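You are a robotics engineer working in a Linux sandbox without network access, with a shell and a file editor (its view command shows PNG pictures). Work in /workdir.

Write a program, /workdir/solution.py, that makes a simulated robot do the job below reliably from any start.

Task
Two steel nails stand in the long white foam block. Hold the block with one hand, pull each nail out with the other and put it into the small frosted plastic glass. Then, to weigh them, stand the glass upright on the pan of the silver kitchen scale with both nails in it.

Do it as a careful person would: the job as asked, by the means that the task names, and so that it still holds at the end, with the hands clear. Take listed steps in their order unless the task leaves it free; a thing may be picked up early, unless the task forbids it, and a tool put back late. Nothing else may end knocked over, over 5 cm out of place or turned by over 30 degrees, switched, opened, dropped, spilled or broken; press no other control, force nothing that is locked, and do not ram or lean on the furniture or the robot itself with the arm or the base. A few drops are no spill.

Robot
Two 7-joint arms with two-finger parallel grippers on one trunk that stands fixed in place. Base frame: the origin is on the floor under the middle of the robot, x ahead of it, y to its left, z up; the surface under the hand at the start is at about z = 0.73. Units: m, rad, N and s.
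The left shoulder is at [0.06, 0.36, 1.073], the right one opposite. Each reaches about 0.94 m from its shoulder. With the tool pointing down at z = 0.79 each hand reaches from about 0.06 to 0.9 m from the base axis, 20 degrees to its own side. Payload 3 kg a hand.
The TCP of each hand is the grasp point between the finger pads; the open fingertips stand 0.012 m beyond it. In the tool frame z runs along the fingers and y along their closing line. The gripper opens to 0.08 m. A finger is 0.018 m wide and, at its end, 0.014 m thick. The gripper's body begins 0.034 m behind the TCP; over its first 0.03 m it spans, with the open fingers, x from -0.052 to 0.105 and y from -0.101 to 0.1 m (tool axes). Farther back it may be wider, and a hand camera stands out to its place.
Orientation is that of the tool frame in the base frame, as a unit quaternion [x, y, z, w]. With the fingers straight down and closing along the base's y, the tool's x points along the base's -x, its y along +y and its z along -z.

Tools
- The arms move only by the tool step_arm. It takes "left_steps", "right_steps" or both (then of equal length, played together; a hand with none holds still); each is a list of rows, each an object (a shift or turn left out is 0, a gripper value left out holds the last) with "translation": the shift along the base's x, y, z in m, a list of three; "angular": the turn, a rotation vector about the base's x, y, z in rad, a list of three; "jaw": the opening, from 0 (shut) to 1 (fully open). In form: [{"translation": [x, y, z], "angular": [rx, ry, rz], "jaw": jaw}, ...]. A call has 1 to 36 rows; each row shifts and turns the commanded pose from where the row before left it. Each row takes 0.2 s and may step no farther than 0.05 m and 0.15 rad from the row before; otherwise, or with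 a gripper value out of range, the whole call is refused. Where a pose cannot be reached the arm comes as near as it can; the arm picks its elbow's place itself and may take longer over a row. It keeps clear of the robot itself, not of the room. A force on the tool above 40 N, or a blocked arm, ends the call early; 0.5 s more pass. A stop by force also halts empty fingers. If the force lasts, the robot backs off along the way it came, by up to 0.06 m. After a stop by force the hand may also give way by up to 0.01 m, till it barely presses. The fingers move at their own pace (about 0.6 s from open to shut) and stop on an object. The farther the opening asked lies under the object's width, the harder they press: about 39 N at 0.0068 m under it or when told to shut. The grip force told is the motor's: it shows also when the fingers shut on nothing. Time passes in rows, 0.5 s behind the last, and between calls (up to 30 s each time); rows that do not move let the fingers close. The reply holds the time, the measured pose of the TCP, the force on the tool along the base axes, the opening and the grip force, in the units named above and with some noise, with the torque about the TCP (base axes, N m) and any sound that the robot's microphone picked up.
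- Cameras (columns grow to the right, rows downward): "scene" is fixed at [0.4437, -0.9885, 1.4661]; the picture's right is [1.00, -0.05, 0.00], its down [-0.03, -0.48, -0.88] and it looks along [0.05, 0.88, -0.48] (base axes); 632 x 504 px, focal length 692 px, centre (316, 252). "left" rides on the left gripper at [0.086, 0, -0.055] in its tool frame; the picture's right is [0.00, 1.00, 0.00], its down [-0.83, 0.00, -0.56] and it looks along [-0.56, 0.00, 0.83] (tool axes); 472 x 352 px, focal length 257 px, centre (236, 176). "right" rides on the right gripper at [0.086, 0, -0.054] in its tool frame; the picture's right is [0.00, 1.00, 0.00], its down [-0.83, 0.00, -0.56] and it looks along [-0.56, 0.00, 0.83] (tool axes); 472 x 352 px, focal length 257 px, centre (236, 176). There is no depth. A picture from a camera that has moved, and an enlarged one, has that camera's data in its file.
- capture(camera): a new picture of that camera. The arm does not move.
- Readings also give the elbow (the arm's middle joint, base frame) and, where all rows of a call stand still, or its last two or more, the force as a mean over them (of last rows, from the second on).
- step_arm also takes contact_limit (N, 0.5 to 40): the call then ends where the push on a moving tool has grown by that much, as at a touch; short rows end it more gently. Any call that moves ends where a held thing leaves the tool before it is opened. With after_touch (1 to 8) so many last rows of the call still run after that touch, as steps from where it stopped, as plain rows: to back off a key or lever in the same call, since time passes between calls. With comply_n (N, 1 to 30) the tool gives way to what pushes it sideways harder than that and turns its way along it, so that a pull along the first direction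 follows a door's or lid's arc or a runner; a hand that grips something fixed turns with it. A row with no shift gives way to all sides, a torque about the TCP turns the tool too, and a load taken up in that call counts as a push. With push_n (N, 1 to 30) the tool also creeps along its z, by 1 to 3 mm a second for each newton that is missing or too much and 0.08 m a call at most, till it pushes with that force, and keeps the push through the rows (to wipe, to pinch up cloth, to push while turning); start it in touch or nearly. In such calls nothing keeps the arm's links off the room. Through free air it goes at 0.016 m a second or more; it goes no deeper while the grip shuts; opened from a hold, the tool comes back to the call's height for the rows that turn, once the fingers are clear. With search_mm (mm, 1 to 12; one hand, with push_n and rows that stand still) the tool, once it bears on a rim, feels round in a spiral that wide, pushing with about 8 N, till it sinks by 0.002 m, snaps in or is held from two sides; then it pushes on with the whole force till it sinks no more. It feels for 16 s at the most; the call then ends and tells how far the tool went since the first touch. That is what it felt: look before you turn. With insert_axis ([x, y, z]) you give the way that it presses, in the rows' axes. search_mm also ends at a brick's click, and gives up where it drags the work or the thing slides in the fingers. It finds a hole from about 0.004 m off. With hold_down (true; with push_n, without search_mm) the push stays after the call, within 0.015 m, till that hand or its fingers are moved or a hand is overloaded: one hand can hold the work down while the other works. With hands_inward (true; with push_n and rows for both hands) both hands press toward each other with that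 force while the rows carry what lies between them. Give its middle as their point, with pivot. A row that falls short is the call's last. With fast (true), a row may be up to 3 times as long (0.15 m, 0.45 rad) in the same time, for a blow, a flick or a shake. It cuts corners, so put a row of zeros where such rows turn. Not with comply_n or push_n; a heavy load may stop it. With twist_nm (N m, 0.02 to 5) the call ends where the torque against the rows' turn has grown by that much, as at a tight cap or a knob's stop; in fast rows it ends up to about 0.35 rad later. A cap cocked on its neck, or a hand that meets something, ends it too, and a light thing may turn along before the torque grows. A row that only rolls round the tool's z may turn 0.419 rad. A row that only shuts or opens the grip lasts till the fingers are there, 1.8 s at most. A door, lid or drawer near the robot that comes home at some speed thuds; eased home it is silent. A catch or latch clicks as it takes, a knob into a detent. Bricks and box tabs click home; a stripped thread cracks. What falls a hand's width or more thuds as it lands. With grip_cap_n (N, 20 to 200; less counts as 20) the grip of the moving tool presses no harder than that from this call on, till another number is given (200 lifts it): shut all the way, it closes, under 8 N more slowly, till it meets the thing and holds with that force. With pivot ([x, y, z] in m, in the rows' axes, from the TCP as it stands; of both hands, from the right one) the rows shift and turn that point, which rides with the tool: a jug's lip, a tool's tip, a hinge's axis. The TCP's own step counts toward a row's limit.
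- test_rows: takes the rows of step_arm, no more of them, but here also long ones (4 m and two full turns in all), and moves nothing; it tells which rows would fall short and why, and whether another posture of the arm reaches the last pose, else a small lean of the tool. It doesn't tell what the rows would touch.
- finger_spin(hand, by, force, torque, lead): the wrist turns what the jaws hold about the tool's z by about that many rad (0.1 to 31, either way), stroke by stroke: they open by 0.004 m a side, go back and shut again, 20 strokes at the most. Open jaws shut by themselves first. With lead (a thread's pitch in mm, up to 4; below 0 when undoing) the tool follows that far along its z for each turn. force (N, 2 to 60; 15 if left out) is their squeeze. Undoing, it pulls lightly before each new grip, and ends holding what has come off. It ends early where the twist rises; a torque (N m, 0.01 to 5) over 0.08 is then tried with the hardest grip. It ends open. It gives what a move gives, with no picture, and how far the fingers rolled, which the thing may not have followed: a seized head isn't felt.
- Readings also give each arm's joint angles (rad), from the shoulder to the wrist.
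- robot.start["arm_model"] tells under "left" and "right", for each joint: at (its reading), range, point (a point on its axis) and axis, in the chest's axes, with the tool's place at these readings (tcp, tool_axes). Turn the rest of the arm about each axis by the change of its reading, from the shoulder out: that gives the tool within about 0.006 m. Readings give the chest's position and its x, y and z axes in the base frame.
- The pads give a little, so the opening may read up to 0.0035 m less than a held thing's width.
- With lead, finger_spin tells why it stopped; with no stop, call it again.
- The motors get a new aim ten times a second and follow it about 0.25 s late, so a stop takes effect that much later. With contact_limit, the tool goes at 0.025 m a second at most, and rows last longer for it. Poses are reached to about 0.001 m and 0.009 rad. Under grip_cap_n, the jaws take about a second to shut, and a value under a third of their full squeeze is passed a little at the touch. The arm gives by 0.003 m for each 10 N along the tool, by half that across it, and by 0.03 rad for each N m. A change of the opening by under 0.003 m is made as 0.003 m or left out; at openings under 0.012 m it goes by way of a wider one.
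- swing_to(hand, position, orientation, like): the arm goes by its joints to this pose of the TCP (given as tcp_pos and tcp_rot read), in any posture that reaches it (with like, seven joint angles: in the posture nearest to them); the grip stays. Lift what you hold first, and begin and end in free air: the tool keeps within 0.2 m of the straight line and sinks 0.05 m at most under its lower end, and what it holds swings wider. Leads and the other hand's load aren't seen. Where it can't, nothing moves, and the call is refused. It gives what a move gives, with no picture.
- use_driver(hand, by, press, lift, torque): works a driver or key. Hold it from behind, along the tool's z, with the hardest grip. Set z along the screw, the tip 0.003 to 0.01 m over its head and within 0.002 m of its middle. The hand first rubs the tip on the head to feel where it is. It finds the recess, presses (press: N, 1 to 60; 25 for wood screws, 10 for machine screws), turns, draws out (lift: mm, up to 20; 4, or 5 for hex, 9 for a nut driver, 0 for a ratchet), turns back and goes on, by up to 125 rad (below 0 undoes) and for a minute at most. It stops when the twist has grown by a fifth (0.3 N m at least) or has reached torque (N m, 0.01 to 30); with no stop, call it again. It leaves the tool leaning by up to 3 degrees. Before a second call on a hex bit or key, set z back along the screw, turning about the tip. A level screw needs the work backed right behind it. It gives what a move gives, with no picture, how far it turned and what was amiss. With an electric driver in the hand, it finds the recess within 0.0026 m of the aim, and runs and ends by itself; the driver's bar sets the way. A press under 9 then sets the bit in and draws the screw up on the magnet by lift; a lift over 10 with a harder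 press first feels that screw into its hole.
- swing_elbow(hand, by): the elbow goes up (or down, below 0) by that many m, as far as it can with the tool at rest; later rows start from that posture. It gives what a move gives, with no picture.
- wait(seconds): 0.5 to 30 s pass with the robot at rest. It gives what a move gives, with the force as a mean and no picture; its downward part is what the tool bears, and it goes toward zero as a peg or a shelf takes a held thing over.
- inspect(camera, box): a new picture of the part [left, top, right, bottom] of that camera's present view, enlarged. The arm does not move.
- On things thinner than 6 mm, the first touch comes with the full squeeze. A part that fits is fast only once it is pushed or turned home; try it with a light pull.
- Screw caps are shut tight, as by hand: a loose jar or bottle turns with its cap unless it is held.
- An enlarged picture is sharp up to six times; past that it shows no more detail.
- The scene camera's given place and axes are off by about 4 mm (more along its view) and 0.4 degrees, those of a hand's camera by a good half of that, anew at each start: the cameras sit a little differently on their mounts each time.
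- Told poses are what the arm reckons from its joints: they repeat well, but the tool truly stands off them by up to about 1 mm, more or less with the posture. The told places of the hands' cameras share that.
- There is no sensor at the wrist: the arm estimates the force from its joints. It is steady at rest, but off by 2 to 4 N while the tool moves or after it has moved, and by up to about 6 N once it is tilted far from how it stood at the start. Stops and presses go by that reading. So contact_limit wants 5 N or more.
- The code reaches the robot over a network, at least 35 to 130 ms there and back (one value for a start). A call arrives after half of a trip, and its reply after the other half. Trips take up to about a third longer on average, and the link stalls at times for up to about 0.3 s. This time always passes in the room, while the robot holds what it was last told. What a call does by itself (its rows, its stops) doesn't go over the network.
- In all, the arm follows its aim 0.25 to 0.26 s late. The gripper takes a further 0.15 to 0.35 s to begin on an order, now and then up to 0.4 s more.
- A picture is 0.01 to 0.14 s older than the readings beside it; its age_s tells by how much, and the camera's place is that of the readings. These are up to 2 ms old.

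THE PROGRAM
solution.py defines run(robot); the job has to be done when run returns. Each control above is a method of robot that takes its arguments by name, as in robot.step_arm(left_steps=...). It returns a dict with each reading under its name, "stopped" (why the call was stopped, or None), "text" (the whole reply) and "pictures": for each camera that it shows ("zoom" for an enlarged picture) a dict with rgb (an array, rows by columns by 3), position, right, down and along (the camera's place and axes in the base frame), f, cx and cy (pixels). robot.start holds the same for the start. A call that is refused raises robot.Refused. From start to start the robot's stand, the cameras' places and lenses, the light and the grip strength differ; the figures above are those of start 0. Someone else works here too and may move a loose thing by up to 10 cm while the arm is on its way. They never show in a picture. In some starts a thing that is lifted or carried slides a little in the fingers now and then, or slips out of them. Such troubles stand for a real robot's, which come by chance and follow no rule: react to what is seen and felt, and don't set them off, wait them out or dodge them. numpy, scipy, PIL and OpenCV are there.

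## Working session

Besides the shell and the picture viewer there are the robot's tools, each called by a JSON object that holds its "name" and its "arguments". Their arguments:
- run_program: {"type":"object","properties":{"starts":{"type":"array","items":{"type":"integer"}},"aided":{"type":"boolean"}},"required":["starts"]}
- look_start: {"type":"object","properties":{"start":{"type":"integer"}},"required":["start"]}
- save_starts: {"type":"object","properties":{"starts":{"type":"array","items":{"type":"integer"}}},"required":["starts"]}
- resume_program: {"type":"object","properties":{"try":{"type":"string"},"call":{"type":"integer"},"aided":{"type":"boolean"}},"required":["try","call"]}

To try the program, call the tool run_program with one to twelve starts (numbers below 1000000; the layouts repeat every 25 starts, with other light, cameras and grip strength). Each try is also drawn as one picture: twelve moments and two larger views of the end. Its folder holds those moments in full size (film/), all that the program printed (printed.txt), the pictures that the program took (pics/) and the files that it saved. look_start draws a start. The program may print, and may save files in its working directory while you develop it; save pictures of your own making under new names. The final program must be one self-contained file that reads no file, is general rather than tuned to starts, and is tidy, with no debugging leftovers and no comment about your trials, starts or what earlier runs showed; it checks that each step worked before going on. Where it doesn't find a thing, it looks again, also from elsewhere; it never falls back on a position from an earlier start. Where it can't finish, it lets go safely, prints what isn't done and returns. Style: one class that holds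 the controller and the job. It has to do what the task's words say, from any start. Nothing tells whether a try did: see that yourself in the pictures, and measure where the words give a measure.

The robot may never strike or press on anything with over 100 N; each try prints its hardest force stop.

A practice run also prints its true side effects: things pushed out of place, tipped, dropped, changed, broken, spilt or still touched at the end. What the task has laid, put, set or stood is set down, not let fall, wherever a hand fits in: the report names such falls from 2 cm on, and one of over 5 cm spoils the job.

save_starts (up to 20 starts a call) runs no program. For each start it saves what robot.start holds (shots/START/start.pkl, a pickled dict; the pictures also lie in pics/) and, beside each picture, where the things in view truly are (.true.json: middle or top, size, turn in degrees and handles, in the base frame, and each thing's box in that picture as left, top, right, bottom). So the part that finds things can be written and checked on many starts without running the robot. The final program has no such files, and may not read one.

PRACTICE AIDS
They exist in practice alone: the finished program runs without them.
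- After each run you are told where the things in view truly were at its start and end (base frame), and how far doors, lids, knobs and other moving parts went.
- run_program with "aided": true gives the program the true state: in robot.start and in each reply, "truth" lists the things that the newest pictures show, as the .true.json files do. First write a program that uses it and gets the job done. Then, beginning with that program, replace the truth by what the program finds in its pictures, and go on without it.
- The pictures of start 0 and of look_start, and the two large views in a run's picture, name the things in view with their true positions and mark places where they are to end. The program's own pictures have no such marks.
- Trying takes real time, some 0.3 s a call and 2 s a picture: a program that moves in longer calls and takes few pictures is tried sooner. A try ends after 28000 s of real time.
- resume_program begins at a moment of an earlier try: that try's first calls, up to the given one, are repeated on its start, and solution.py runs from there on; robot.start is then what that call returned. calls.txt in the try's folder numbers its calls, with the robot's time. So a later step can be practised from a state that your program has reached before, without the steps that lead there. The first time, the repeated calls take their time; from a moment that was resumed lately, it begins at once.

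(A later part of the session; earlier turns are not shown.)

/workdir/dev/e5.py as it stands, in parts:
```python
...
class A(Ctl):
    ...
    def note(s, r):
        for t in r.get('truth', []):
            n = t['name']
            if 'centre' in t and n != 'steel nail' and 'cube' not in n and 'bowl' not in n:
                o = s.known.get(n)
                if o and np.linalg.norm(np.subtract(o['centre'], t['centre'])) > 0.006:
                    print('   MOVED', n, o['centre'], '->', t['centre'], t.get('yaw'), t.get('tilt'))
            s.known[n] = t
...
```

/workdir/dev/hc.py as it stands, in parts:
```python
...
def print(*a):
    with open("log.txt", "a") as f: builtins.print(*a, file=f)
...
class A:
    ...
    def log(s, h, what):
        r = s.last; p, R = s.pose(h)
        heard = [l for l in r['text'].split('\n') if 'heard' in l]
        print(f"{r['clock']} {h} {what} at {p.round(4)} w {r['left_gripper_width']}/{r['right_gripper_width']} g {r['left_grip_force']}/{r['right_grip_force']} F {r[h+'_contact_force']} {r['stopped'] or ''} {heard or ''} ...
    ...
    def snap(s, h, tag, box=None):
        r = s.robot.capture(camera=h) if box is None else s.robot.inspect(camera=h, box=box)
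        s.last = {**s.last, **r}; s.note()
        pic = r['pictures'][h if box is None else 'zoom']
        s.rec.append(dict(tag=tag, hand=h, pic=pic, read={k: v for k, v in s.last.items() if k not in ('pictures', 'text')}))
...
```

View /workdir/view/m.png

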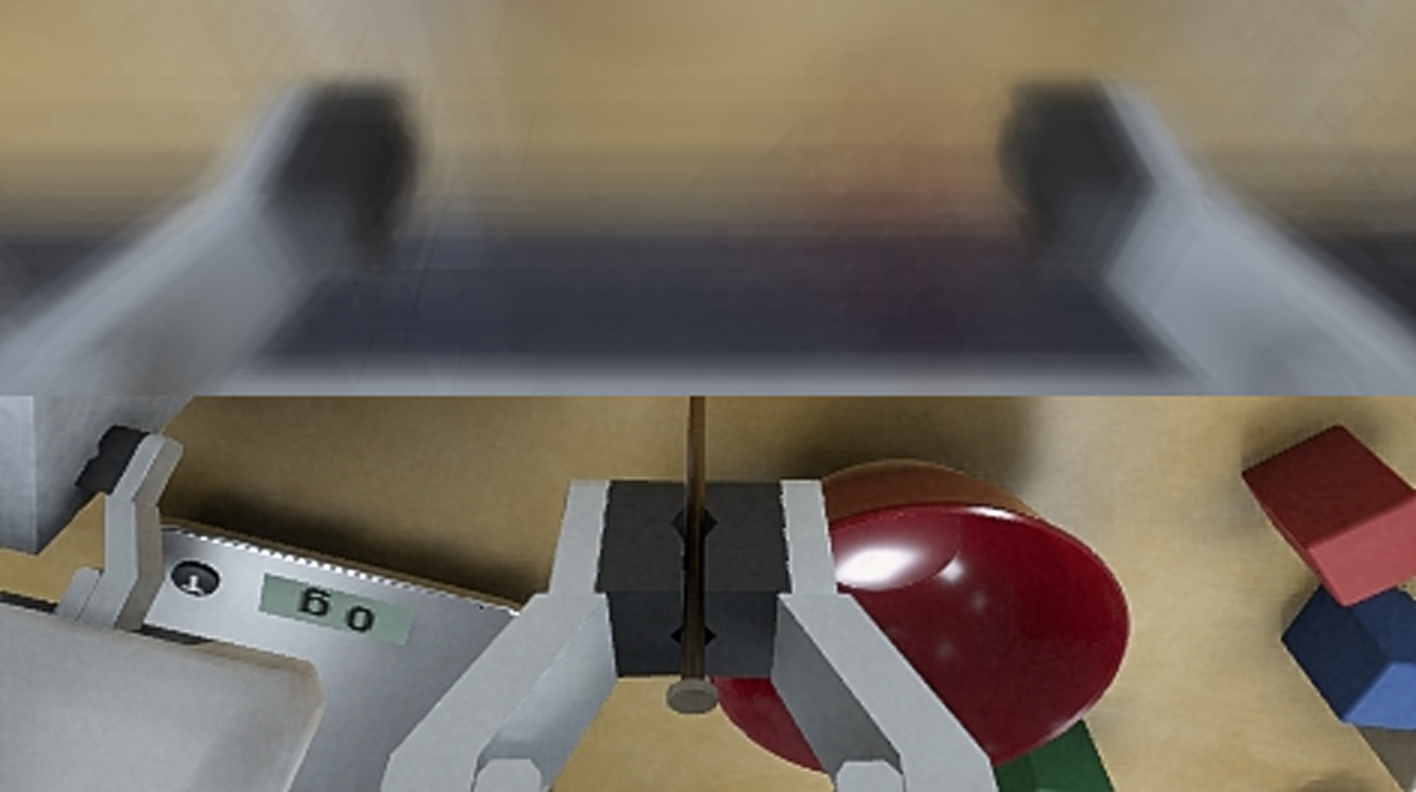

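```bash
cd /workdir && cat > dev/data.py <<'E'
import pickle, glob, json, numpy as np, cv2
def runs(pattern='01[25]_*'):
    for f in sorted(glob.glob(f'/workdir/runs/{pattern}/rec.pkl')):
        s = f.split('/')[-2]
        known = {}
        for r in pickle.load(open(f, 'rb')):
            r['run'] = s; r['nails'] = [t for t in r['read']['truth'] if t['name'] == 'steel nail']
            for t in r['read']['truth']: known[t['name']] = t
            r['known'] = dict(known)
            yield r
def starts():
    for s in range(25):
        d = pickle.load(open(f'/workdir/shots/{s}/start.pkl', 'rb'))
        known = {}
        for c in ('scene', 'left', 'right'):
            for t in json.load(open(f'/workdir/shots/{s}/pics/000_{c}.true.json'))['things']: known[t['name']] = t
        for h in ('left', 'right'):
            yield dict(run=f's{s}', tag='start', hand=h, pic=d['pictures'][h], read=d, known=known)
def sheet(ims, cols, out='/workdir/view/m.png', scale=1.0):
    ims = [cv2.resize(i, (472, 352)) if i.shape[:2] != (352, 472) else i for i in ims]
    ims = [cv2.cvtColor(i, cv2.COLOR_GRAY2RGB) if i.ndim == 2 else i for i in ims]
    while len(ims) % cols: ims.append(ims[0]*0)
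    M = np.vstack([np.hstack(ims[i:i+cols]) for i in range(0, len(ims), cols)])
    cv2.imwrite(out, cv2.resize(M, None, fx=scale, fy=scale, interpolation=cv2.INTER_AREA)[:, :, ::-1])
def label(im, text):
    im = np.ascontiguousarray(im); cv2.putText(im, text, (4, 16), 0, 0.55, (0, 255, 255), 1); return im
E
cat > dev/v0.py <<'E'
import numpy as np, cv2
from scipy.spatial.transform import Rotation
def project(view, points):
    local = (np.asarray(points, float) - view['position']) @ view['axes']
    depth = np.maximum(local[..., 2:], 1e-3)
    return local[..., :2] / depth * view['f'] + view['centre']
def robot_parts(read, hand):
    tcp = np.array(read[hand + '_tcp_pos']); axes = Rotation.from_quat(read[hand + '_tcp_rot']).as_matrix()
    half = read[hand + '_gripper_width'] / 2
    fingers = []
    for s in (-1, 1):
        fingers += [((0, s*(half+0.007), 0.005), (0, s*(half+0.007), -0.004), 0.0145),
                    ((0, s*(half+0.013), -0.011), (0, s*(half+0.03), -0.036), 0.017)]
    body = [((0, -0.075, -0.07), (0, 0.075, -0.07), 0.055), ((-0.04, 0, -0.06), (0.09, 0, -0.07), 0.04),
            ((0, 0, -0.11), (0, 0, -0.25), 0.075)]
    place = lambda parts: [(tcp + axes @ a, tcp + axes @ b, r) for a, b, r in parts]
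    return place(fingers), place(body) + [(tcp - 0.21*axes[:, 2], np.array(read[hand + '_elbow']), 0.11)]
def make_view(pic, read, hand):
    rgb = cv2.GaussianBlur(np.asarray(pic['rgb'], np.float32), (0, 0), 0.7)
    view = dict(position=np.array(pic['position']), axes=np.column_stack([pic['right'], pic['down'], pic['along']]), f=pic['f'], centre=np.array([pic['cx'], pic['cy']]))
    h, w = rgb.shape[:2]
    u, v = np.meshgrid(np.arange(2, w, 4), np.arange(2, h, 4))
    rays = np.stack([(u - pic['cx'])/pic['f'], (v - pic['cy'])/pic['f'], np.ones(u.shape)], -1) @ view['axes'].T
    rays /= np.linalg.norm(rays, axis=-1, keepdims=True)
    other = 'left' if hand == 'right' else 'right'
    hidden = np.zeros(u.shape, bool)
    for a, b, r in robot_parts(read, hand)[0] + sum(robot_parts(read, other), []):
        balls = np.linspace(a, b, int(3*np.linalg.norm(b-a)/r) + 2) - view['position']
        ahead = np.maximum(rays @ balls.T, 0)
        hidden |= ((balls**2).sum(1) - ahead**2 < r*r).any(-1)
    view['seen'] = cv2.resize((~hidden).astype(np.float32), (w, h), interpolation=cv2.INTER_NEAREST)
    view['grey'] = rgb.mean(2); view['rgb'] = rgb
    view['warm'] = (rgb[..., 0] - rgb[..., 2]) / (rgb[..., 0] + rgb[..., 2] + 10)
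    return view
E
cat > dev/t0.py <<'E'
import sys; sys.path.insert(0,'/workdir/dev')
from data import *; from v0 import *
import itertools
def hullmask(view, pts, er=5):
    m=np.zeros(view['grey'].shape,np.uint8); cv2.fillConvexPoly(m,cv2.convexHull(project(view,pts).astype(np.int32)),1)
    return cv2.erode(m,np.ones((er,er)))>0
ims=[]
for r in itertools.chain(runs(),starts()):
    if r['tag'] not in('survey','watch2','scale0','start','hover0','over1','scale1','end'): continue
    v=make_view(r['pic'],r['read'],r['hand'])
    if r['run']=='015_start1001' and r['tag']!='survey':
        im=r['pic']['rgb'].copy(); im[v['seen']==0]=im[v['seen']==0]*0.6+[0,100,0]; ims.append(im)
    if r['tag'] not in('survey','watch2','scale0','start') or (r['tag']=='start' and r['hand']=='right') or (r['tag']=='survey' and r['hand']=='right'): continue
    b=np.array(r['known']['polystyrene foam block']['centre'])
    box=lambda c,s:np.array([c+np.array(k)*s/2 for k in itertools.product((-1,1),repeat=3)])
    mb=hullmask(v,box(b,np.array([.272,.045,.093])),7)&(v['seen']>0)
    s=np.array(r['known']['kitchen scale pan']['top'])+[0.018,0,0]
    ms=hullmask(v,box(s,np.array([.20,.15,0.0])))&(v['seen']>0)
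    mt=(v['warm']>0.12)&(v['rgb'][...,1]>0.65*v['rgb'][...,0])&(v['seen']>0)
    P=lambda a,m,q:np.percentile(a[m],q).round(2).tolist() if m.sum()>50 else None
    if r['tag']!='start' and r['run'][-1] in '1347' or r['tag']=='start' and int(r['run'][1:])%2==0:
        print(r['run'][-5:],r['tag'],'table',P(v['warm'],mt,[5,50]),P(v['grey'].round(),mt,[50]),'block',P(v['warm'],mb,[2,50,98]),P(v['grey'].round(),mb,[2,98]),'scale',P(v['warm'],ms,[2,50,98]),P(v['grey'].round(),ms,[2,98]))
sheet(ims,4,scale=0.8)
E
python3 dev/t0.py | sed -e 's/\.0\]/]/g' -e 's/\.0,/,/g' -e 's/0\./\./g'
```

```text
t1001 survey table [.16, .26] [120] block [-.06, -.05, .03] [110, 213] scale [-.06, -.03, .02] [93, 251]
t1001 watch2 table [.16, .25] [122] block [-.06, -.03, -.02] [107, 216] scale [-.06, -.04, .01] [102, 249]
t1001 scale0 table [.14, .22] [123] block [-.06, 0, .02] [102, 220] scale [-.05, -.04, -.04] [115, 169]
t3003 survey table [.18, .3] [113] block [-.01, -.01, .06] [108, 183] scale [.01, .01, .03] [46, 227.58]
t3003 watch2 table [.17, .29] [123] block [-.02, .03, .13] [75, 214] scale [-0, 0, .01] [159.68, 255]
t3003 scale0 table [.16, .28] [92] block [-.01, .04, .06] [73, 161] scale [0, .01, .03] [70, 119]
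t4004 survey table [.15, .24] [127] block [-.08, -.07, -.01] [117, 226] scale [-.09, -.06, 0] [66, 255]
t4004 watch2 table [.15, .24] [121] block [-.07, -.03, -.02] [91, 215] scale [-.07, -.05, .01] [93, 230]
t4004 scale0 table [.14, .2] [131] block [-.08, -.03, -.01] [120, 239] scale [-.07, -.06, -.05] [119, 176]
t7007 survey table [.15, .25] [102] block [-.08, -.07, -.02] [101, 178] scale [-.07, -.05, -.04] [57, 206]
t7007 watch2 table [.14, .22] [116] block [-.09, -.04, -.03] [87, 207] scale [-.08, -.06, -.01] [96, 250]
t7007 scale0 table [.14, .22] [103] block [-.07, -.03, -.02] [94, 194] scale [-.06, -.05, -.04] [92, 131]
s0 start table [.15, .24] [116] block [-.07, -.06, 0] [94, 197] scale [-.06, -.05, -.04] [105.22, 204]
s2 start table [.17, .24] [119] block [-.09, -.04, -.01] [91, 204] scale [-.09, -.06, -.06] [43, 136]
s4 start table [.16, .25] [119] block [-.06, -.02, .01] [102, 202] scale [-.06, -.04, -.03] [50, 207]
s6 start table [.14, .22] [145] block [-.09, -.08, -.03] [141, 228] scale None None
s8 start table [.15, .24] [130] block [-.07, -.06, .01] [121, 219] scale [-.06, -.04, -.04] [62, 193]
s10 start table [.16, .25] [158] block [-.04, -.01, 0] [143, 254] scale None None
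s12 start table [.18, .26] [105] block [-.07, -.02, .02] [88, 181] scale [-.06, -.05, -.04] [97.84, 140]
s14 start table [.14, .23] [147] block [-.06, -.04, -.02] [126, 250] scale [-.06, -.05, -.04] [108, 228]
s16 start table [.2, .29] [121] block [-.04, -.01, .04] [104, 212] scale None None
s18 start table [.15, .24] [138] block [-.08, -.04, .01] [114, 227] scale [-.08, -.06, -.05] [77, 218]
s20 start table [.16, .25] [133] block [-.06, -.04, .01] [108, 223] scale [-.05, -.04, -.03] [125.22, 191]
s22 start table [.19, .27] [133] block [-.05, -.01, .02] [118, 225] scale None None
s24 start table [.16, .24] [125] block [-.07, -.04, -.01] [100, 190] scale [-.08, -.06, -.05] [42, 126]
```

View /workdir/view/m.png

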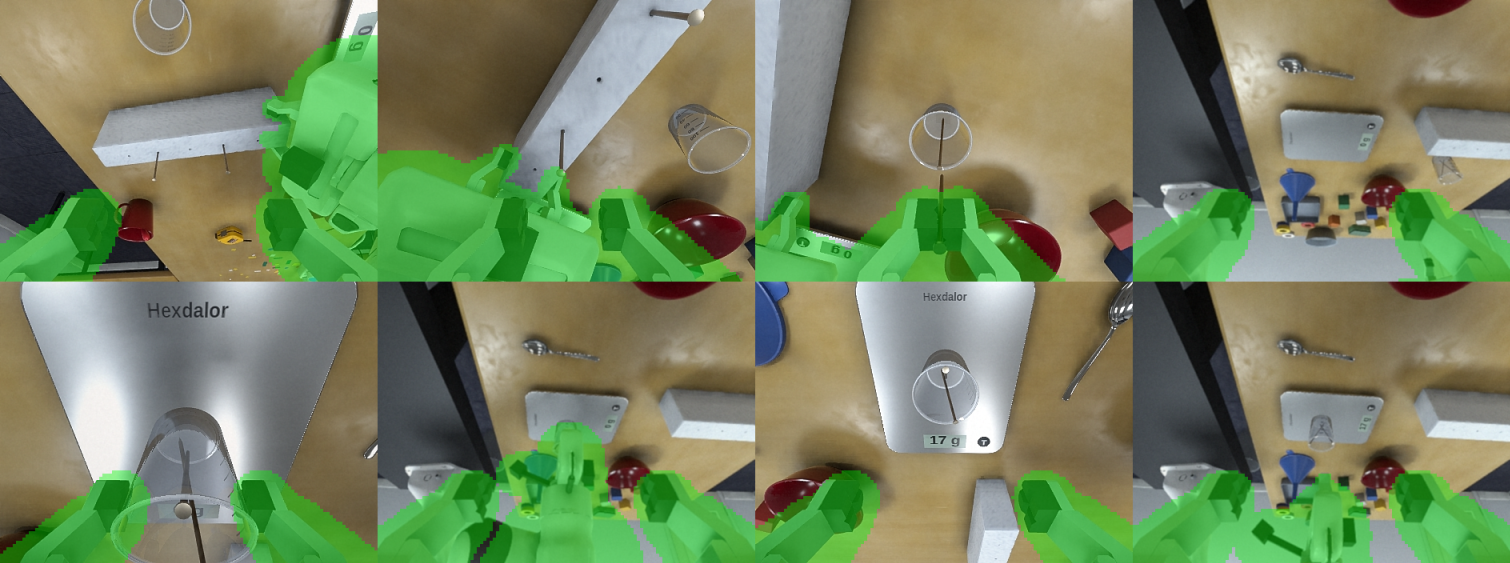

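```bash
cd /workdir && cat > dev/v1.py <<'E'
import cv2
import numpy as np
from scipy.optimize import minimize
from scipy.spatial.transform import Rotation

TABLE = 0.73
BLOCK = (0.272, 0.050, 0.093)
SCALE = (0.220, 0.170, 0.018)
PAN_OFFSET = 0.018
GLASS_RADIUS, GLASS_FOOT, GLASS_HEIGHT = 0.028, 0.019, 0.066
NAIL_LENGTH, NAIL_SHOWING = 0.073, 0.048
BENCH = ((0.22, 1.05), (-0.65, 0.65))


def heading(degrees):
    angle = np.radians(degrees)
    return np.stack([np.cos(angle), np.sin(angle), np.zeros_like(angle)], -1)

def at_height(xy, z):
    xy = np.asarray(xy, float)[..., :2]
    return np.concatenate([xy, np.full(xy.shape[:-1] + (1,), z)], -1)

def grid(xs, ys, step):
    return np.stack(np.meshgrid(np.arange(xs[0], xs[1] + 1e-9, step), np.arange(ys[0], ys[1] + 1e-9, step), indexing='ij'), -1)

def around(point, reach):
    return (point[0] - reach, point[0] + reach), (point[1] - reach, point[1] + reach)

def project(view, points):
    local = (np.asarray(points, float) - view['position']) @ view['axes']
    return local[..., :2] / np.maximum(local[..., 2:], 1e-3) * view['f'] + view['centre']

def pick(view, layer, pixels):
    flat = np.clip(pixels, -9, 9999).astype(np.float32).reshape(-1, 2)
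    count = len(flat)
    rows = np.resize(flat, (count // 1024 + 1, 1024, 2))
    values = cv2.remap(view[layer], rows, None, cv2.INTER_LINEAR, borderValue=np.nan)
    return values.ravel()[:count].reshape(pixels.shape[:-1])

def sample(view, layer, points):
    return pick(view, layer, project(view, points))

def pixel_size(view, point):
    return max((np.asarray(point) - view['position']) @ view['axes'][:, 2], 0.03) / view['f']

def robot_parts(read, hand):
    tcp = np.array(read[hand + '_tcp_pos']); axes = Rotation.from_quat(read[hand + '_tcp_rot']).as_matrix()
    half = read[hand + '_gripper_width'] / 2
    fingers = []
    for s in (-1, 1):
        fingers += [((0, s*(half+0.007), 0.004), (0, s*(half+0.007), -0.004), 0.0135),
                    ((0, s*(half+0.013), -0.011), (0, s*(half+0.03), -0.036), 0.016)]
    body = [((0, -0.07, -0.07), (0, 0.07, -0.07), 0.05), ((-0.035, 0, -0.06), (0.09, 0, -0.07), 0.035),
            ((0, 0, -0.11), (0, 0, -0.25), 0.07)]
    place = lambda parts: [(tcp + axes @ a, tcp + axes @ b, r) for a, b, r in parts]
    return place(fingers), place(body) + [(tcp - 0.21*axes[:, 2], np.array(read[hand + '_elbow']), 0.11)]

def make_view(pic, read, hand):
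    rgb = cv2.GaussianBlur(np.asarray(pic['rgb'], np.float32), (0, 0), 0.7)
    view = dict(position=np.array(pic['position']), axes=np.column_stack([pic['right'], pic['down'], pic['along']]), f=pic['f'], centre=np.array([pic['cx'], pic['cy']]))
    h, w = rgb.shape[:2]
    u, v = np.meshgrid(np.arange(2, w, 4), np.arange(2, h, 4))
    rays = np.stack([(u - pic['cx'])/pic['f'], (v - pic['cy'])/pic['f'], np.ones(u.shape)], -1) @ view['axes'].T
    rays /= np.linalg.norm(rays, axis=-1, keepdims=True)
    other = 'left' if hand == 'right' else 'right'
    hidden = np.zeros(u.shape, np.uint8)
    for a, b, r in robot_parts(read, hand)[0] + sum(robot_parts(read, other), []):
        balls = np.linspace(a, b, int(3*np.linalg.norm(b-a)/r) + 2) - view['position']
        ahead = np.maximum(rays @ balls.T, 0)
        hidden |= ((balls**2).sum(1) - ahead**2 < r*r).any(-1)
    hidden = cv2.resize(hidden, (w, h), interpolation=cv2.INTER_NEAREST) > 0
    red, green, blue = np.moveaxis(rgb, 2, 0)
    grey = rgb.mean(2)
    warm = (red - blue) / (red + blue + 10)
    vivid = np.ptp(rgb, axis=2) / (rgb.max(2) + rgb.min(2) + 10)
    wood = (warm > 0.12) & (green > 0.65*red) & ~hidden
    wood_warm, wood_grey = (np.median(warm[wood]), np.median(grey[wood])) if wood.sum() > 500 else (0.25, 120)
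    neutral = np.minimum(wood_warm - 0.15 - warm, 0.2 - vivid) / 0.07
    layers = {'neutral': np.clip(neutral, -1, 1),
              'white': np.clip(np.minimum(neutral, (grey / wood_grey - 0.6) / 0.15), -1, 1),
              'green': (green - (red + blue) / 2) / (grey + 10),
              'coloured': ((green < 0.55 * red) | (warm < -0.2)) * 1.0,
              'blue': np.log(blue + 20), 'grey': np.log(grey + 20)}
    for name, layer in layers.items():
        view[name] = np.where(hidden, np.nan, layer).astype(np.float32)
    return view

def footprint(view, layer, xy, heights):
    """+1 where a thing of that colour could stand between these heights, -1 where none can, 0 where unseen."""
    values = np.array([sample(view, layer, at_height(xy, z)) for z in heights])
    lowest = np.nan_to_num(values, nan=1).min(0)
    return np.where(np.isnan(values).any(0), np.minimum(lowest, 0), lowest)

def find_slabs(view, layer, size, heights, count=1, region=BENCH):
    step = 0.005
    xy = grid(*region, step)
    plan = footprint(view, layer, xy, heights).astype(np.float32)
    reach = step * np.ceil((np.hypot(*size[:2]) / 2 + 0.02) / step)
    cell = grid((-reach, reach), (-reach, reach), step)
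    best, best_yaw = np.full(plan.shape, -9.0), np.zeros(plan.shape)
    for yaw in range(-90, 90, 4):
        depth = np.minimum(size[0] / 2 - abs(cell @ heading(yaw)[:2]), size[1] / 2 - abs(cell @ heading(yaw + 90)[:2]))
        inside, outside = (depth > 0) & (depth < 0.025), (depth < 0) & (depth > -0.015)
        kernel = (inside / inside.sum() - outside / outside.sum()).astype(np.float32)
        score = cv2.filter2D(plan, -1, kernel, borderType=cv2.BORDER_CONSTANT)
        best_yaw[score > best] = yaw
        best = np.maximum(best, score)
    along, across = np.linspace(-0.45, 0.45, 25) * size[0], np.linspace(-0.36, 0.36, 12) * size[1]
    rim = np.array([(a, s * size[1] / 2, 0, s) for s in (-1, 1) for a in along] + [(s * size[0] / 2, a, s, 0) for s in (-1, 1) for a in across])
    offsets = np.array([0.001, 0.003, 0.005])
    def contrast(guess, offsets=offsets):
        turn = np.array([heading(guess[2])[:2], heading(guess[2] + 90)[:2]])
        edge, normal = guess[:2] / 1000 + rim[:, :2] @ turn, rim[:, 2:] @ turn
        inner, outer = (footprint(view, layer, edge + s * offsets[:, None, None] * normal, heights) for s in (-1, 1))
        return (inner - outer).mean(0) / 2
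    found = []
    for _ in range(count):
        peak = np.unravel_index(best.argmax(), best.shape)
        guess = np.array([*xy[peak] * 1000, best_yaw[peak]])
        best[np.linalg.norm(xy - xy[peak], axis=-1) < 0.1] = -9
        fit = minimize(lambda g: -contrast(g).mean(), guess, method='Nelder-Mead',
                       options={'initial_simplex': guess + np.vstack([np.zeros(3), np.diag([4, 4, 2])]), 'xatol': 0.1, 'fatol': 1e-3}).x
        c = contrast(fit, np.array([0.006]))
        found.append((fit[:2] / 1000, fit[2], np.array([c[:25].mean(), c[25:50].mean(), c[50:62].mean(), c[62:].mean()])))
    return found
E
cat > dev/t1.py <<'E'
import sys,time,itertools; sys.path.insert(0,'/workdir/dev')
from data import *; from v1 import *
from collections import defaultdict
R=defaultdict(list)
for r in itertools.chain(runs(),starts()):
    if r['tag'] not in('survey','watch1','watch2','scale0','start','hover0','over0','scale1','end','glass0'): continue
    v=make_view(r['pic'],r['read'],r['hand']); t=time.time()
    b=r['known']['polystyrene foam block']
    c,yaw,q=find_slabs(v,'white',BLOCK,(TABLE,TABLE+BLOCK[2]))[0]
    R['B',r['tag'],r['hand']].append([*(c-b['centre'][:2])*1000,(yaw-b['yaw']+90)%180-90,*q,time.time()-t])
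    s=np.array(r['known']['kitchen scale pan']['top'])+[0.018,0,0]
    c,yaw,q=find_slabs(v,'neutral',SCALE,(TABLE+0.012,TABLE+SCALE[2]))[0]
    R['S',r['tag'],r['hand']].append([*(c-s[:2])*1000,yaw,*q,0])
np.set_printoptions(precision=2,suppress=True,linewidth=200)
for k in sorted(R):
    a=np.array(R[k]); ok=np.hypot(a[:,0],a[:,1])<15
    print(k,f'{ok.sum()}/{len(a)}',end=' ')
    if ok.any(): print('mean',a[ok,:3].mean(0).round(1),'sd',a[ok,:3].std(0).round(1),'minq',a[ok,3:7].min(0),'minsum',a[ok,3:7].sum(1).min().round(2),end=' ')
    if (~ok).any(): i=a[~ok,3:7].sum(1).argmax(); print('BAD best',a[~ok][i,:2].round(),a[~ok][i,3:7],end='')
    print()
print(np.mean([x[-1] for k in R if k[0]=='B' for x in R[k]]))
E
python3 dev/t1.py
```

```text
('B', 'end', 'left') 4/8 mean [-2.5  0.4 -0.1] sd [1.2 2.2 0.4] minq [0.57 0.61 0.99 0.  ] minsum 2.18 BAD best [-282.  -33.] [ 0.52  0.62  1.   -0.06]
('B', 'end', 'right') 8/8 mean [ 0.5 -1.  -0.3] sd [4.1 2.6 0.2] minq [0.66 0.32 1.   0.  ] minsum 1.97 
('B', 'glass0', 'right') 7/15 mean [-1.9  1.8 -0.2] sd [2.7 1.4 0.2] minq [0.5 0.  0.  0. ] minsum 1.53 BAD best [90. -1.] [0.67 0.26 0.   0.04]
('B', 'hover0', 'right') 7/11 mean [-8.3 -0.7  1.7] sd [7.1 1.8 0.8] minq [0.52 0.53 0.   0.  ] minsum 1.06 BAD best [-36.  -0.] [0.65 0.86 0.   0.12]
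('B', 'over0', 'right') 0/11 BAD best [-93.   2.] [0.76 0.   0.   0.08]
('B', 'scale0', 'left') 0/11 BAD best [-287.  -33.] [ 0.6   0.61  0.99 -0.  ]
('B', 'scale1', 'left') 8/9 mean [-2.6  0.6 -0.2] sd [1.  1.9 0.5] minq [0.45 0.52 0.88 0.  ] minsum 1.87 BAD best [-202.  -14.] [0.27 0.47 0.   0.  ]
('B', 'scale1', 'right') 0/9 BAD best [-305.  -24.] [0.14 0.27 0.5  0.  ]
('B', 'start', 'left') 25/25 mean [-0.9 -0.9  0.1] sd [2.2 2.1 0.3] minq [ 0.02  0.65  0.46 -0.01] minsum 1.16 
('B', 'start', 'right') 15/25 mean [-1.1  0.3 -0.6] sd [3.9 4.  0.6] minq [0.41 0.   0.   0.  ] minsum 1.13 BAD best [-45.  -2.] [0.77 0.61 0.   0.  ]
('B', 'survey', 'left') 11/11 mean [-2.4 -1.4  0. ] sd [1.5 2.2 0.1] minq [0.73 0.92 1.   0.98] minsum 3.72 
('B', 'survey', 'right') 11/11 mean [-0.1 -0.2 -0.1] sd [2.1 2.7 0.3] minq [0.65 0.48 0.83 0.  ] minsum 2.01 
('B', 'watch1', 'right') 11/11 mean [-1.   1.2  0.2] sd [2.2 1.8 0.2] minq [0.94 0.93 0.08 1.  ] minsum 3.01 
('B', 'watch2', 'right') 11/11 mean [-1.1  0.4  0.9] sd [2.4 4.4 1.2] minq [0.   0.03 0.01 0.81] minsum 1.89 
('S', 'end', 'left') 8/8 mean [-3.3 -1.5 -0. ] sd [1.7 1.5 0.2] minq [0.24 0.99 0.99 0.98] minsum 3.21 
('S', 'end', 'right') 8/8 mean [ 0.4 -0.1 -0.2] sd [3.7 1.1 0.5] minq [0.8  0.94 0.   0.01] minsum 2.32 
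('S', 'glass0', 'right') 0/15 BAD best [351. 130.] [0.99 0.   0.04 0.16]
('S', 'hover0', 'right') 0/11 BAD best [255.  -6.] [0.06 0.18 1.   0.03]
('S', 'over0', 'right') 0/11 BAD best [278. 139.] [0.96 0.   0.08 0.08]
('S', 'scale0', 'left') 11/11 mean [-3.  -0.4 -0.2] sd [1.5 3.6 0.3] minq [0.09 0.   0.28 0.69] minsum 2.83 
('S', 'scale1', 'left') 9/9 mean [-3.1 -1.7  0. ] sd [1.6 1.7 0.2] minq [0.01 0.92 0.42 0.44] minsum 1.89 
('S', 'scale1', 'right') 9/9 mean [ 5.9 -1.  -0.2] sd [0.9 2.7 1. ] minq [0.14 0.28 0.5  0.  ] minsum 1.3 
('S', 'start', 'left') 4/25 mean [-2.2 -2.5  0.2] sd [0.8 1.2 0.2] minq [0.08 0.48 0.   0.73] minsum 1.69 BAD best [ 26. -24.] [0.   0.64 0.92 0.  ]
('S', 'start', 'right') 4/25 mean [-1.   2.7  0.1] sd [1.3 1.6 0.2] minq [0.44 0.16 0.   1.  ] minsum 1.84 BAD best [25. 27.] [0.   0.74 0.   0.67]
('S', 'survey', 'left') 0/11 BAD best [426. 122.] [1.   0.09 0.03 0.33]
('S', 'survey', 'right') 0/11 BAD best [295. 136.] [1.   0.03 0.42 0.12]
('S', 'watch1', 'right') 0/11 BAD best [258. 133.] [0.84 0.   0.58 0.  ]
('S', 'watch2', 'right') 0/11 BAD best [306. 140.] [ 1.    0.    0.34 -0.01]
0.11760470000180331
```

```bash
cd /workdir && cat >> dev/v1.py <<'E'

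def ridge(view, layer, points, normals, width):
    """How much brighter each point is than its two neighbours a width away: against the nearer and the farther in value."""
    middle = sample(view, layer, points)
    sides = np.array([middle - sample(view, layer, points + s * width * normals) for s in (-1, 1)])
    return sides

def rim_light(view, centres, floor, radius=GLASS_RADIUS):
    spokes = heading(np.arange(0, 360, 7.5))
    centres = at_height(centres, floor + GLASS_HEIGHT)[..., None, :]
    width = max(0.0025, 2.2 * pixel_size(view, centres.reshape(-1, 3).mean(0)))
    return ridge(view, 'blue', centres + radius * spokes, spokes, width)

def find_glass(view, floor=TABLE, region=BENCH, count=12):
    step = 0.0015
    xy = grid(*region, step)
    plan = sample(view, 'blue', at_height(xy, floor + GLASS_HEIGHT))
    seen = np.isfinite(plan)
    plan = np.nan_to_num(plan)
    bright = cv2.morphologyEx(plan, cv2.MORPH_TOPHAT, cv2.getStructuringElement(cv2.MORPH_ELLIPSE, (5, 5)))
    bright = np.minimum(bright, 0.12) * cv2.erode(seen.astype(np.uint8), np.ones((5, 5)))
    away = abs(np.linalg.norm(grid((-0.036, 0.036), (-0.036, 0.036), step), axis=-1) - GLASS_RADIUS)
    on, beside = away < 0.0013, (away > 0.003) & (away < 0.007)
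    score = cv2.filter2D(bright.astype(np.float32), -1, (on / on.sum() - beside / beside.sum()).astype(np.float32), borderType=cv2.BORDER_CONSTANT)
    found = []
    for _ in range(count):
        peak = xy[np.unravel_index(score.argmax(), score.shape)]
        score[np.linalg.norm(xy - peak, axis=-1) < 0.008] = -1
        near = grid(*around(peak, 0.003), 0.0005).reshape(-1, 2)
        best = None
        for radius in GLASS_RADIUS * np.array([0.97, 1.0, 1.03]):
            light = rim_light(view, near, floor, radius)
            fit = np.nan_to_num(np.clip(light.mean(0), -0.1, 0.3)).mean(-1)
            k = fit.argmax()
            if best is None or fit[k] > best[0]: best = fit[k], near[k], light[:, k], radius
        fit, centre, light, radius = best
        seen = np.isfinite(light).all(0)
        inside = sample(view, 'coloured', at_height(centre, floor + GLASS_HEIGHT) + 0.7 * GLASS_RADIUS * heading(np.arange(0, 360, 20.0)))
        found.append((centre, fit, (light.min(0) > 0.02).sum() / max(seen.sum(), 1), seen.mean(), np.nan_to_num(inside).mean(), radius))
    return sorted(found, key=lambda f: -f[1])
E
cat > dev/t2.py <<'E'
import sys,time,itertools; sys.path.insert(0,'/workdir/dev')
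from data import *; from v1 import *
from collections import defaultdict
R=defaultdict(list);F=defaultdict(list); T=[]
for r in itertools.chain(runs(),starts()):
    if r['tag'] in('watchz','holder','lifted','scale1') or r['tag'].startswith(('hoverz','pulled')): continue
    g=r['known']['frosted plastic glass']
    if g['tilt']>3 or not (abs(g['centre'][2]-0.763)<0.002 or abs(g['centre'][2]-0.781)<0.002): continue
    v=make_view(r['pic'],r['read'],r['hand']); t=time.time()
    fs=find_glass(v,TABLE if g['centre'][2]<0.77 else TABLE+0.018); T.append(time.time()-t)
    k=r['tag'],r['hand']; good=[f for f in fs if np.linalg.norm(f[0]-g['centre'][:2])<0.008]
    R[k].append([*(good[0][0]-g['centre'][:2])*1000,*good[0][1:],good[0] is fs[0]] if good else [np.nan]*8)
    F[k]+=[[*f[1:5],*(f[0]-g['centre'][:2])*1000] for f in fs if np.linalg.norm(f[0]-g['centre'][:2])>0.008 and f[4]<0.4 and f[3]>0.45]
np.set_printoptions(precision=2,suppress=True,linewidth=200)
for k in sorted(R):
    a=np.array(R[k]); ok=np.isfinite(a[:,0]); f=np.array(F[k])
    print(k[0],k[1][0],f'{int(np.nansum(a[:,7]))}/{ok.sum()}/{len(a)}',end=' ')
    if ok.any(): print('err',a[ok,:2].mean(0).round(1),a[ok,:2].std(0).round(1),'min fit,frac,seen',a[ok,2:5].min(0),'r',(a[ok,6].mean()*1000).round(1),end=' ')
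    if len(f): print('| false',f[f[:,0].argmax(),:3],f[f[:,1].argmax()],end='')
    print()
print(np.mean(T))
E
python3 dev/t2.py
```

```text
deep0 r 10/10/10 err [ 0.8 -0.1] [1.2 2. ] min fit,frac,seen [0.19 0.91 0.62] r 27.6 | false [0.07 0.28 0.83] [   0.06    0.32    0.52    0.   -146.5    77.  ]
deep1 r 10/10/10 err [ 1.1 -0.2] [1.2 2. ] min fit,frac,seen [0.15 0.9  0.5 ] r 27.6 | false [0.06 0.22 0.75] [  0.03   0.27   0.46   0.   -15.    -7.  ]
end l 4/6/7 err [-2.8  3.4] [1.8 1.2] min fit,frac,seen [0.09 0.62 1.  ] r 27.4 | false [0.08 0.58 1.  ] [ 0.08  0.58  1.    0.   -1.    8.5 ]
end r 7/7/7 err [-1.1  0.1] [1.9 1.3] min fit,frac,seen [0.11 0.52 1.  ] r 27.6 | false [0.07 0.08 1.  ] [   0.03    0.33    0.5     0.37  106.   -133.  ]
endz r 7/7/7 err [-0.6  0.1] [2.1 1.5] min fit,frac,seen [0.16 0.6  1.  ] r 27.6 | false [0.09 0.15 1.  ] [  0.04   0.36   0.52   0.    42.5  -31.5 ]
glass0 r 8/8/8 err [-0.6  0.1] [2.1 1.5] min fit,frac,seen [0.26 0.94 1.  ] r 27.8 | false [0.07 0.21 1.  ] [ 0.07  0.21  1.    0.   -2.   34.5 ]
glass1 r 8/8/8 err [-1.1  0.4] [2.8 1.4] min fit,frac,seen [0.19 0.52 1.  ] r 27.7 | false [0.06 0.17 1.  ] [  0.03   0.48   0.48   0.   141.5   14.  ]
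hover0 r 10/10/11 err [-0.3  1.9] [2.  3.4] min fit,frac,seen [0.2  0.96 0.81] r 27.9 | false [0.26 1.   1.  ] [ 0.26  1.    1.    0.   -2.5   8.5 ]
hover1 r 0/1/11 err [ 3.5 -5.5] [0. 0.] min fit,frac,seen [0.03 1.   0.19] r 27.2 | false [0.06 0.   0.79] [  0.01   0.3    0.56   0.   286.5  155.  ]
in0 r 11/11/11 err [ 0.7 -0.1] [0.9 1.9] min fit,frac,seen [0.29 0.96 1.  ] r 27.7 | false [0.06 0.21 0.81] [   0.05    0.33    0.62    0.   -166.5    21.5 ]
in1 r 8/8/8 err [0.8 0.2] [0.9 1.9] min fit,frac,seen [0.28 0.92 1.  ] r 27.7 | false [0.06 0.19 0.75] [  0.03   0.3    0.69   0.33 -75.   -95.  ]
inz0 r 10/10/10 err [ 0.6 -0.8] [1.  1.9] min fit,frac,seen [0.29 0.98 1.  ] r 27.7 | false [0.06 0.1  1.  ] [ 0.03  0.32  0.52  0.   20.5  46.5 ]
inz1 r 7/7/7 err [ 0.4 -0.4] [0.8 2. ] min fit,frac,seen [0.29 0.92 1.  ] r 27.8 | false [0.06 0.17 0.83] [  0.03   0.32   0.46   0.    52.5  -23.  ]
over0 r 11/11/11 err [ 0.6 -0.2] [1.  2.1] min fit,frac,seen [0.28 0.98 1.  ] r 27.8 | false [0.06 0.14 0.73] [  0.03   0.27   0.46   0.26 -74.   -90.5 ]
over1 r 11/11/11 err [ 0.8 -0.1] [0.9 1.8] min fit,frac,seen [0.19 0.9  0.65] r 27.8 | false [0.06 0.19 0.67] [  0.05   0.45   0.46   0.28 -74.5  -96.  ]
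scale0 l 1/3/8 err [-4.7  2.7] [2.6 0.2] min fit,frac,seen [0.06 0.5  1.  ] r 27.7 | false [0.08 0.58 1.  ] [ 0.07  0.69  1.    0.   -9.    8.  ]
start l 3/15/25 err [-2.5  1.4] [2.1 2.6] min fit,frac,seen [0.04 0.42 0.23] r 27.8 | false [0.15 0.5  1.  ] [ 0.07  0.95  0.79  0.    6.   -7.  ]
start r 17/24/25 err [-2.2 -1.5] [1.8 2.6] min fit,frac,seen [0.06 0.81 0.56] r 28.0 | false [0.25 1.   1.  ] [ 0.25  1.    1.    0.   -4.5  -7.  ]
survey l 10/10/11 err [-2.4 -0.7] [1.5 2.5] min fit,frac,seen [0.11 0.67 1.  ] r 28.1 | false [0.1  0.85 1.  ] [ 0.1   0.85  1.    0.   -5.    6.5 ]
survey r 10/11/11 err [-1.1 -0.5] [2.6 1.9] min fit,frac,seen [0.17 0.88 1.  ] r 27.9 | false [0.05 0.19 1.  ] [ 0.03  0.23  1.    0.   -1.    9.5 ]
surveyz r 10/10/10 err [-0.6  0.3] [2.7 1.9] min fit,frac,seen [0.26 0.88 1.  ] r 28.1 | false [0.06 0.25 1.  ] [  0.06   0.25   1.     0.   -49.   -14.5 ]
watch0 r 1/1/1 err [ 1.5 -0.5] [0. 0.] min fit,frac,seen [0.23 0.97 0.75] r 28.0 | false [0.09 0.38 1.  ] [  0.09   0.38   1.     0.   -55.5  532.5 ]
watch1 r 11/11/11 err [-0.8  1.2] [1.3 2.1] min fit,frac,seen [0.23 0.97 0.75] r 27.9 | false [0.09 0.29 1.  ] [   0.06    0.4     0.52    0.   -205.     93.5 ]
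watch2 r 11/11/11 err [-0.6  1.3] [1.2 2. ] min fit,frac,seen [0.23 0.97 0.75] r 27.9 | false [0.1  0.33 1.  ] [  0.1    0.42   1.     0.   -35.   574.  ]
0.21579735851287843
```

```bash
cd /workdir && cat > dev/t3.py <<'E'
import sys,time,itertools; sys.path.insert(0,'/workdir/dev')
from data import *; from v1 import *
from collections import defaultdict
def raw(pic):
    return dict(position=np.array(pic['position']), axes=np.column_stack([pic['right'], pic['down'], pic['along']]), f=pic['f'], centre=np.array([pic['cx'], pic['cy']]), g=cv2.GaussianBlur(np.log(pic['rgb'].mean(2)+20).astype(np.float32),(0,0),1))
def pads(r):
    v=raw(r['pic']); h=r['hand']; tcp=np.array(r['read'][h+'_tcp_pos']); R=Rotation.from_quat(r['read'][h+'_tcp_rot']).as_matrix(); half=r['read'][h+'_gripper_width']/2
    out=[]
    for s in(-1,1):
        y=np.arange(0.003,0.019,0.0001); Y,Z=np.meshgrid(y,np.linspace(-0.002,0.006,9))
        P=tcp+np.stack([Y*0+0.009,s*(half+Y),Z],-1)@R.T
        p=sample(v,'g',P).mean(0); d=p[12:]-p[:-12]; out.append(y[6+d.argmax()]*1000)
    z=np.arange(0.003,0.022,0.0001); Z,Y=np.meshgrid(z,np.r_[-half-np.linspace(0.005,0.008,4),half+np.linspace(0.005,0.008,4)])
    p=sample(v,'g',tcp+np.stack([Y*0+0.009,Y,Z],-1)@R.T).mean(0); d=p[12:]-p[:-12]
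    return (out[1]-out[0])/2,(out[1]+out[0])/2,z[6+d.argmax()]*1000,R
D=defaultdict(dict)
for r in runs():
    if r['hand']=='right' and r['tag'] in('survey','over0','in0','glass0','hover0','watch1'):
        a=pads(r); g=r['known']['frosted plastic glass']
        f=find_glass(make_view(r['pic'],r['read'],r['hand']),region=around(g['centre'],0.06),count=2)[0]
        e=np.append(f[0]-g['centre'][:2],0)*1000@a[3]
        if r['tag'] in ('over0','glass0','survey') and r['tag'] not in D[r['run']]: D[r['run']][r['tag']]=f"{r['tag']} pad {a[0]:5.1f} {a[1]:5.1f} {a[2]:5.1f} err x {e[0]:5.1f} y {e[1]:5.1f}"
for k in D: print(k[-5:],' | '.join(D[k].values()))
a=np.array([pads(r)[:3] for r in starts()]); print(a.mean(0),a.std(0),a.min(0),a.max(0))
E
python3 dev/t3.py
```

```text
rt108 survey pad  -0.3   8.9   8.2 err x   1.1 y  -0.3 | over0 pad  -0.3   9.6  10.4 err x   2.7 y  -0.8 | glass0 pad   0.7   9.3   8.9 err x   0.5 y   0.0
t1001 survey pad  -3.4  10.4  11.0 err x   2.8 y  -1.5 | over0 pad  -0.9   9.2   9.2 err x   0.9 y  -2.3 | glass0 pad  -3.0  10.3  10.7 err x   3.0 y  -2.5
10012 survey pad  -0.9   9.6  10.9 err x   2.2 y  -1.1 | over0 pad   0.0   9.1   8.5 err x  -0.0 y  -0.0 | glass0 pad   0.0   9.5  10.4 err x -57.0 y   0.2
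t2002 survey pad   0.6   8.4  13.0 err x   5.8 y  -1.5 | over0 pad   0.9   8.7   9.9 err x   1.1 y   0.0 | glass0 pad   1.0   8.6  13.3 err x   3.0 y   0.5
t3003 survey pad   3.0   8.1  11.2 err x   1.5 y   2.8 | over0 pad   0.6   8.8  10.9 err x  -0.2 y   0.5 | glass0 pad   2.5   8.9  11.4 err x -42.0 y   7.3
t4004 survey pad  -0.7   7.9   6.0 err x  -2.5 y  -0.4 | over0 pad   2.5   9.0   5.9 err x  -2.2 y   2.9 | glass0 pad  -0.8   7.6   5.9 err x   0.5 y  -2.0
t5005 survey pad   1.8   9.1  10.7 err x   1.6 y  -0.2 | over0 pad   0.0   9.2  11.4 err x   2.6 y   0.3 | glass0 pad   2.5   9.2  11.3 err x   1.0 y   1.0
t6006 survey pad  -1.8   7.0  13.0 err x   3.0 y  -3.0 | over0 pad   1.9   8.7  11.6 err x   0.7 y   2.0 | glass0 pad  -1.8   7.2  12.9 err x   0.5 y  -2.0
t7007 survey pad   0.9   9.6   5.0 err x  -3.0 y   2.5 | over0 pad   3.0   9.6   7.4 err x   0.2 y   2.2 | glass0 pad   2.0   9.4   6.0 err x  -1.5 y   2.0
t8009 survey pad   1.2   5.8   7.2 err x  -2.9 y  -0.5 | over0 pad   3.0   8.7   8.5 err x  -1.4 y   3.2 | glass0 pad   2.0   5.9   7.3 err x  -3.5 y   1.5
t9010 survey pad   0.0   8.4  12.6 err x   3.5 y   0.1 | over0 pad  -0.8   8.9  11.3 err x   0.9 y  -2.3 | glass0 pad   0.2   8.7  13.2 err x   2.0 y   0.5
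[0.066 9.49  9.79 ] [1.84692826 1.27255648 2.14002336] [-3.75  6.65  4.1 ] [ 3.6  12.75 15.1 ]
```

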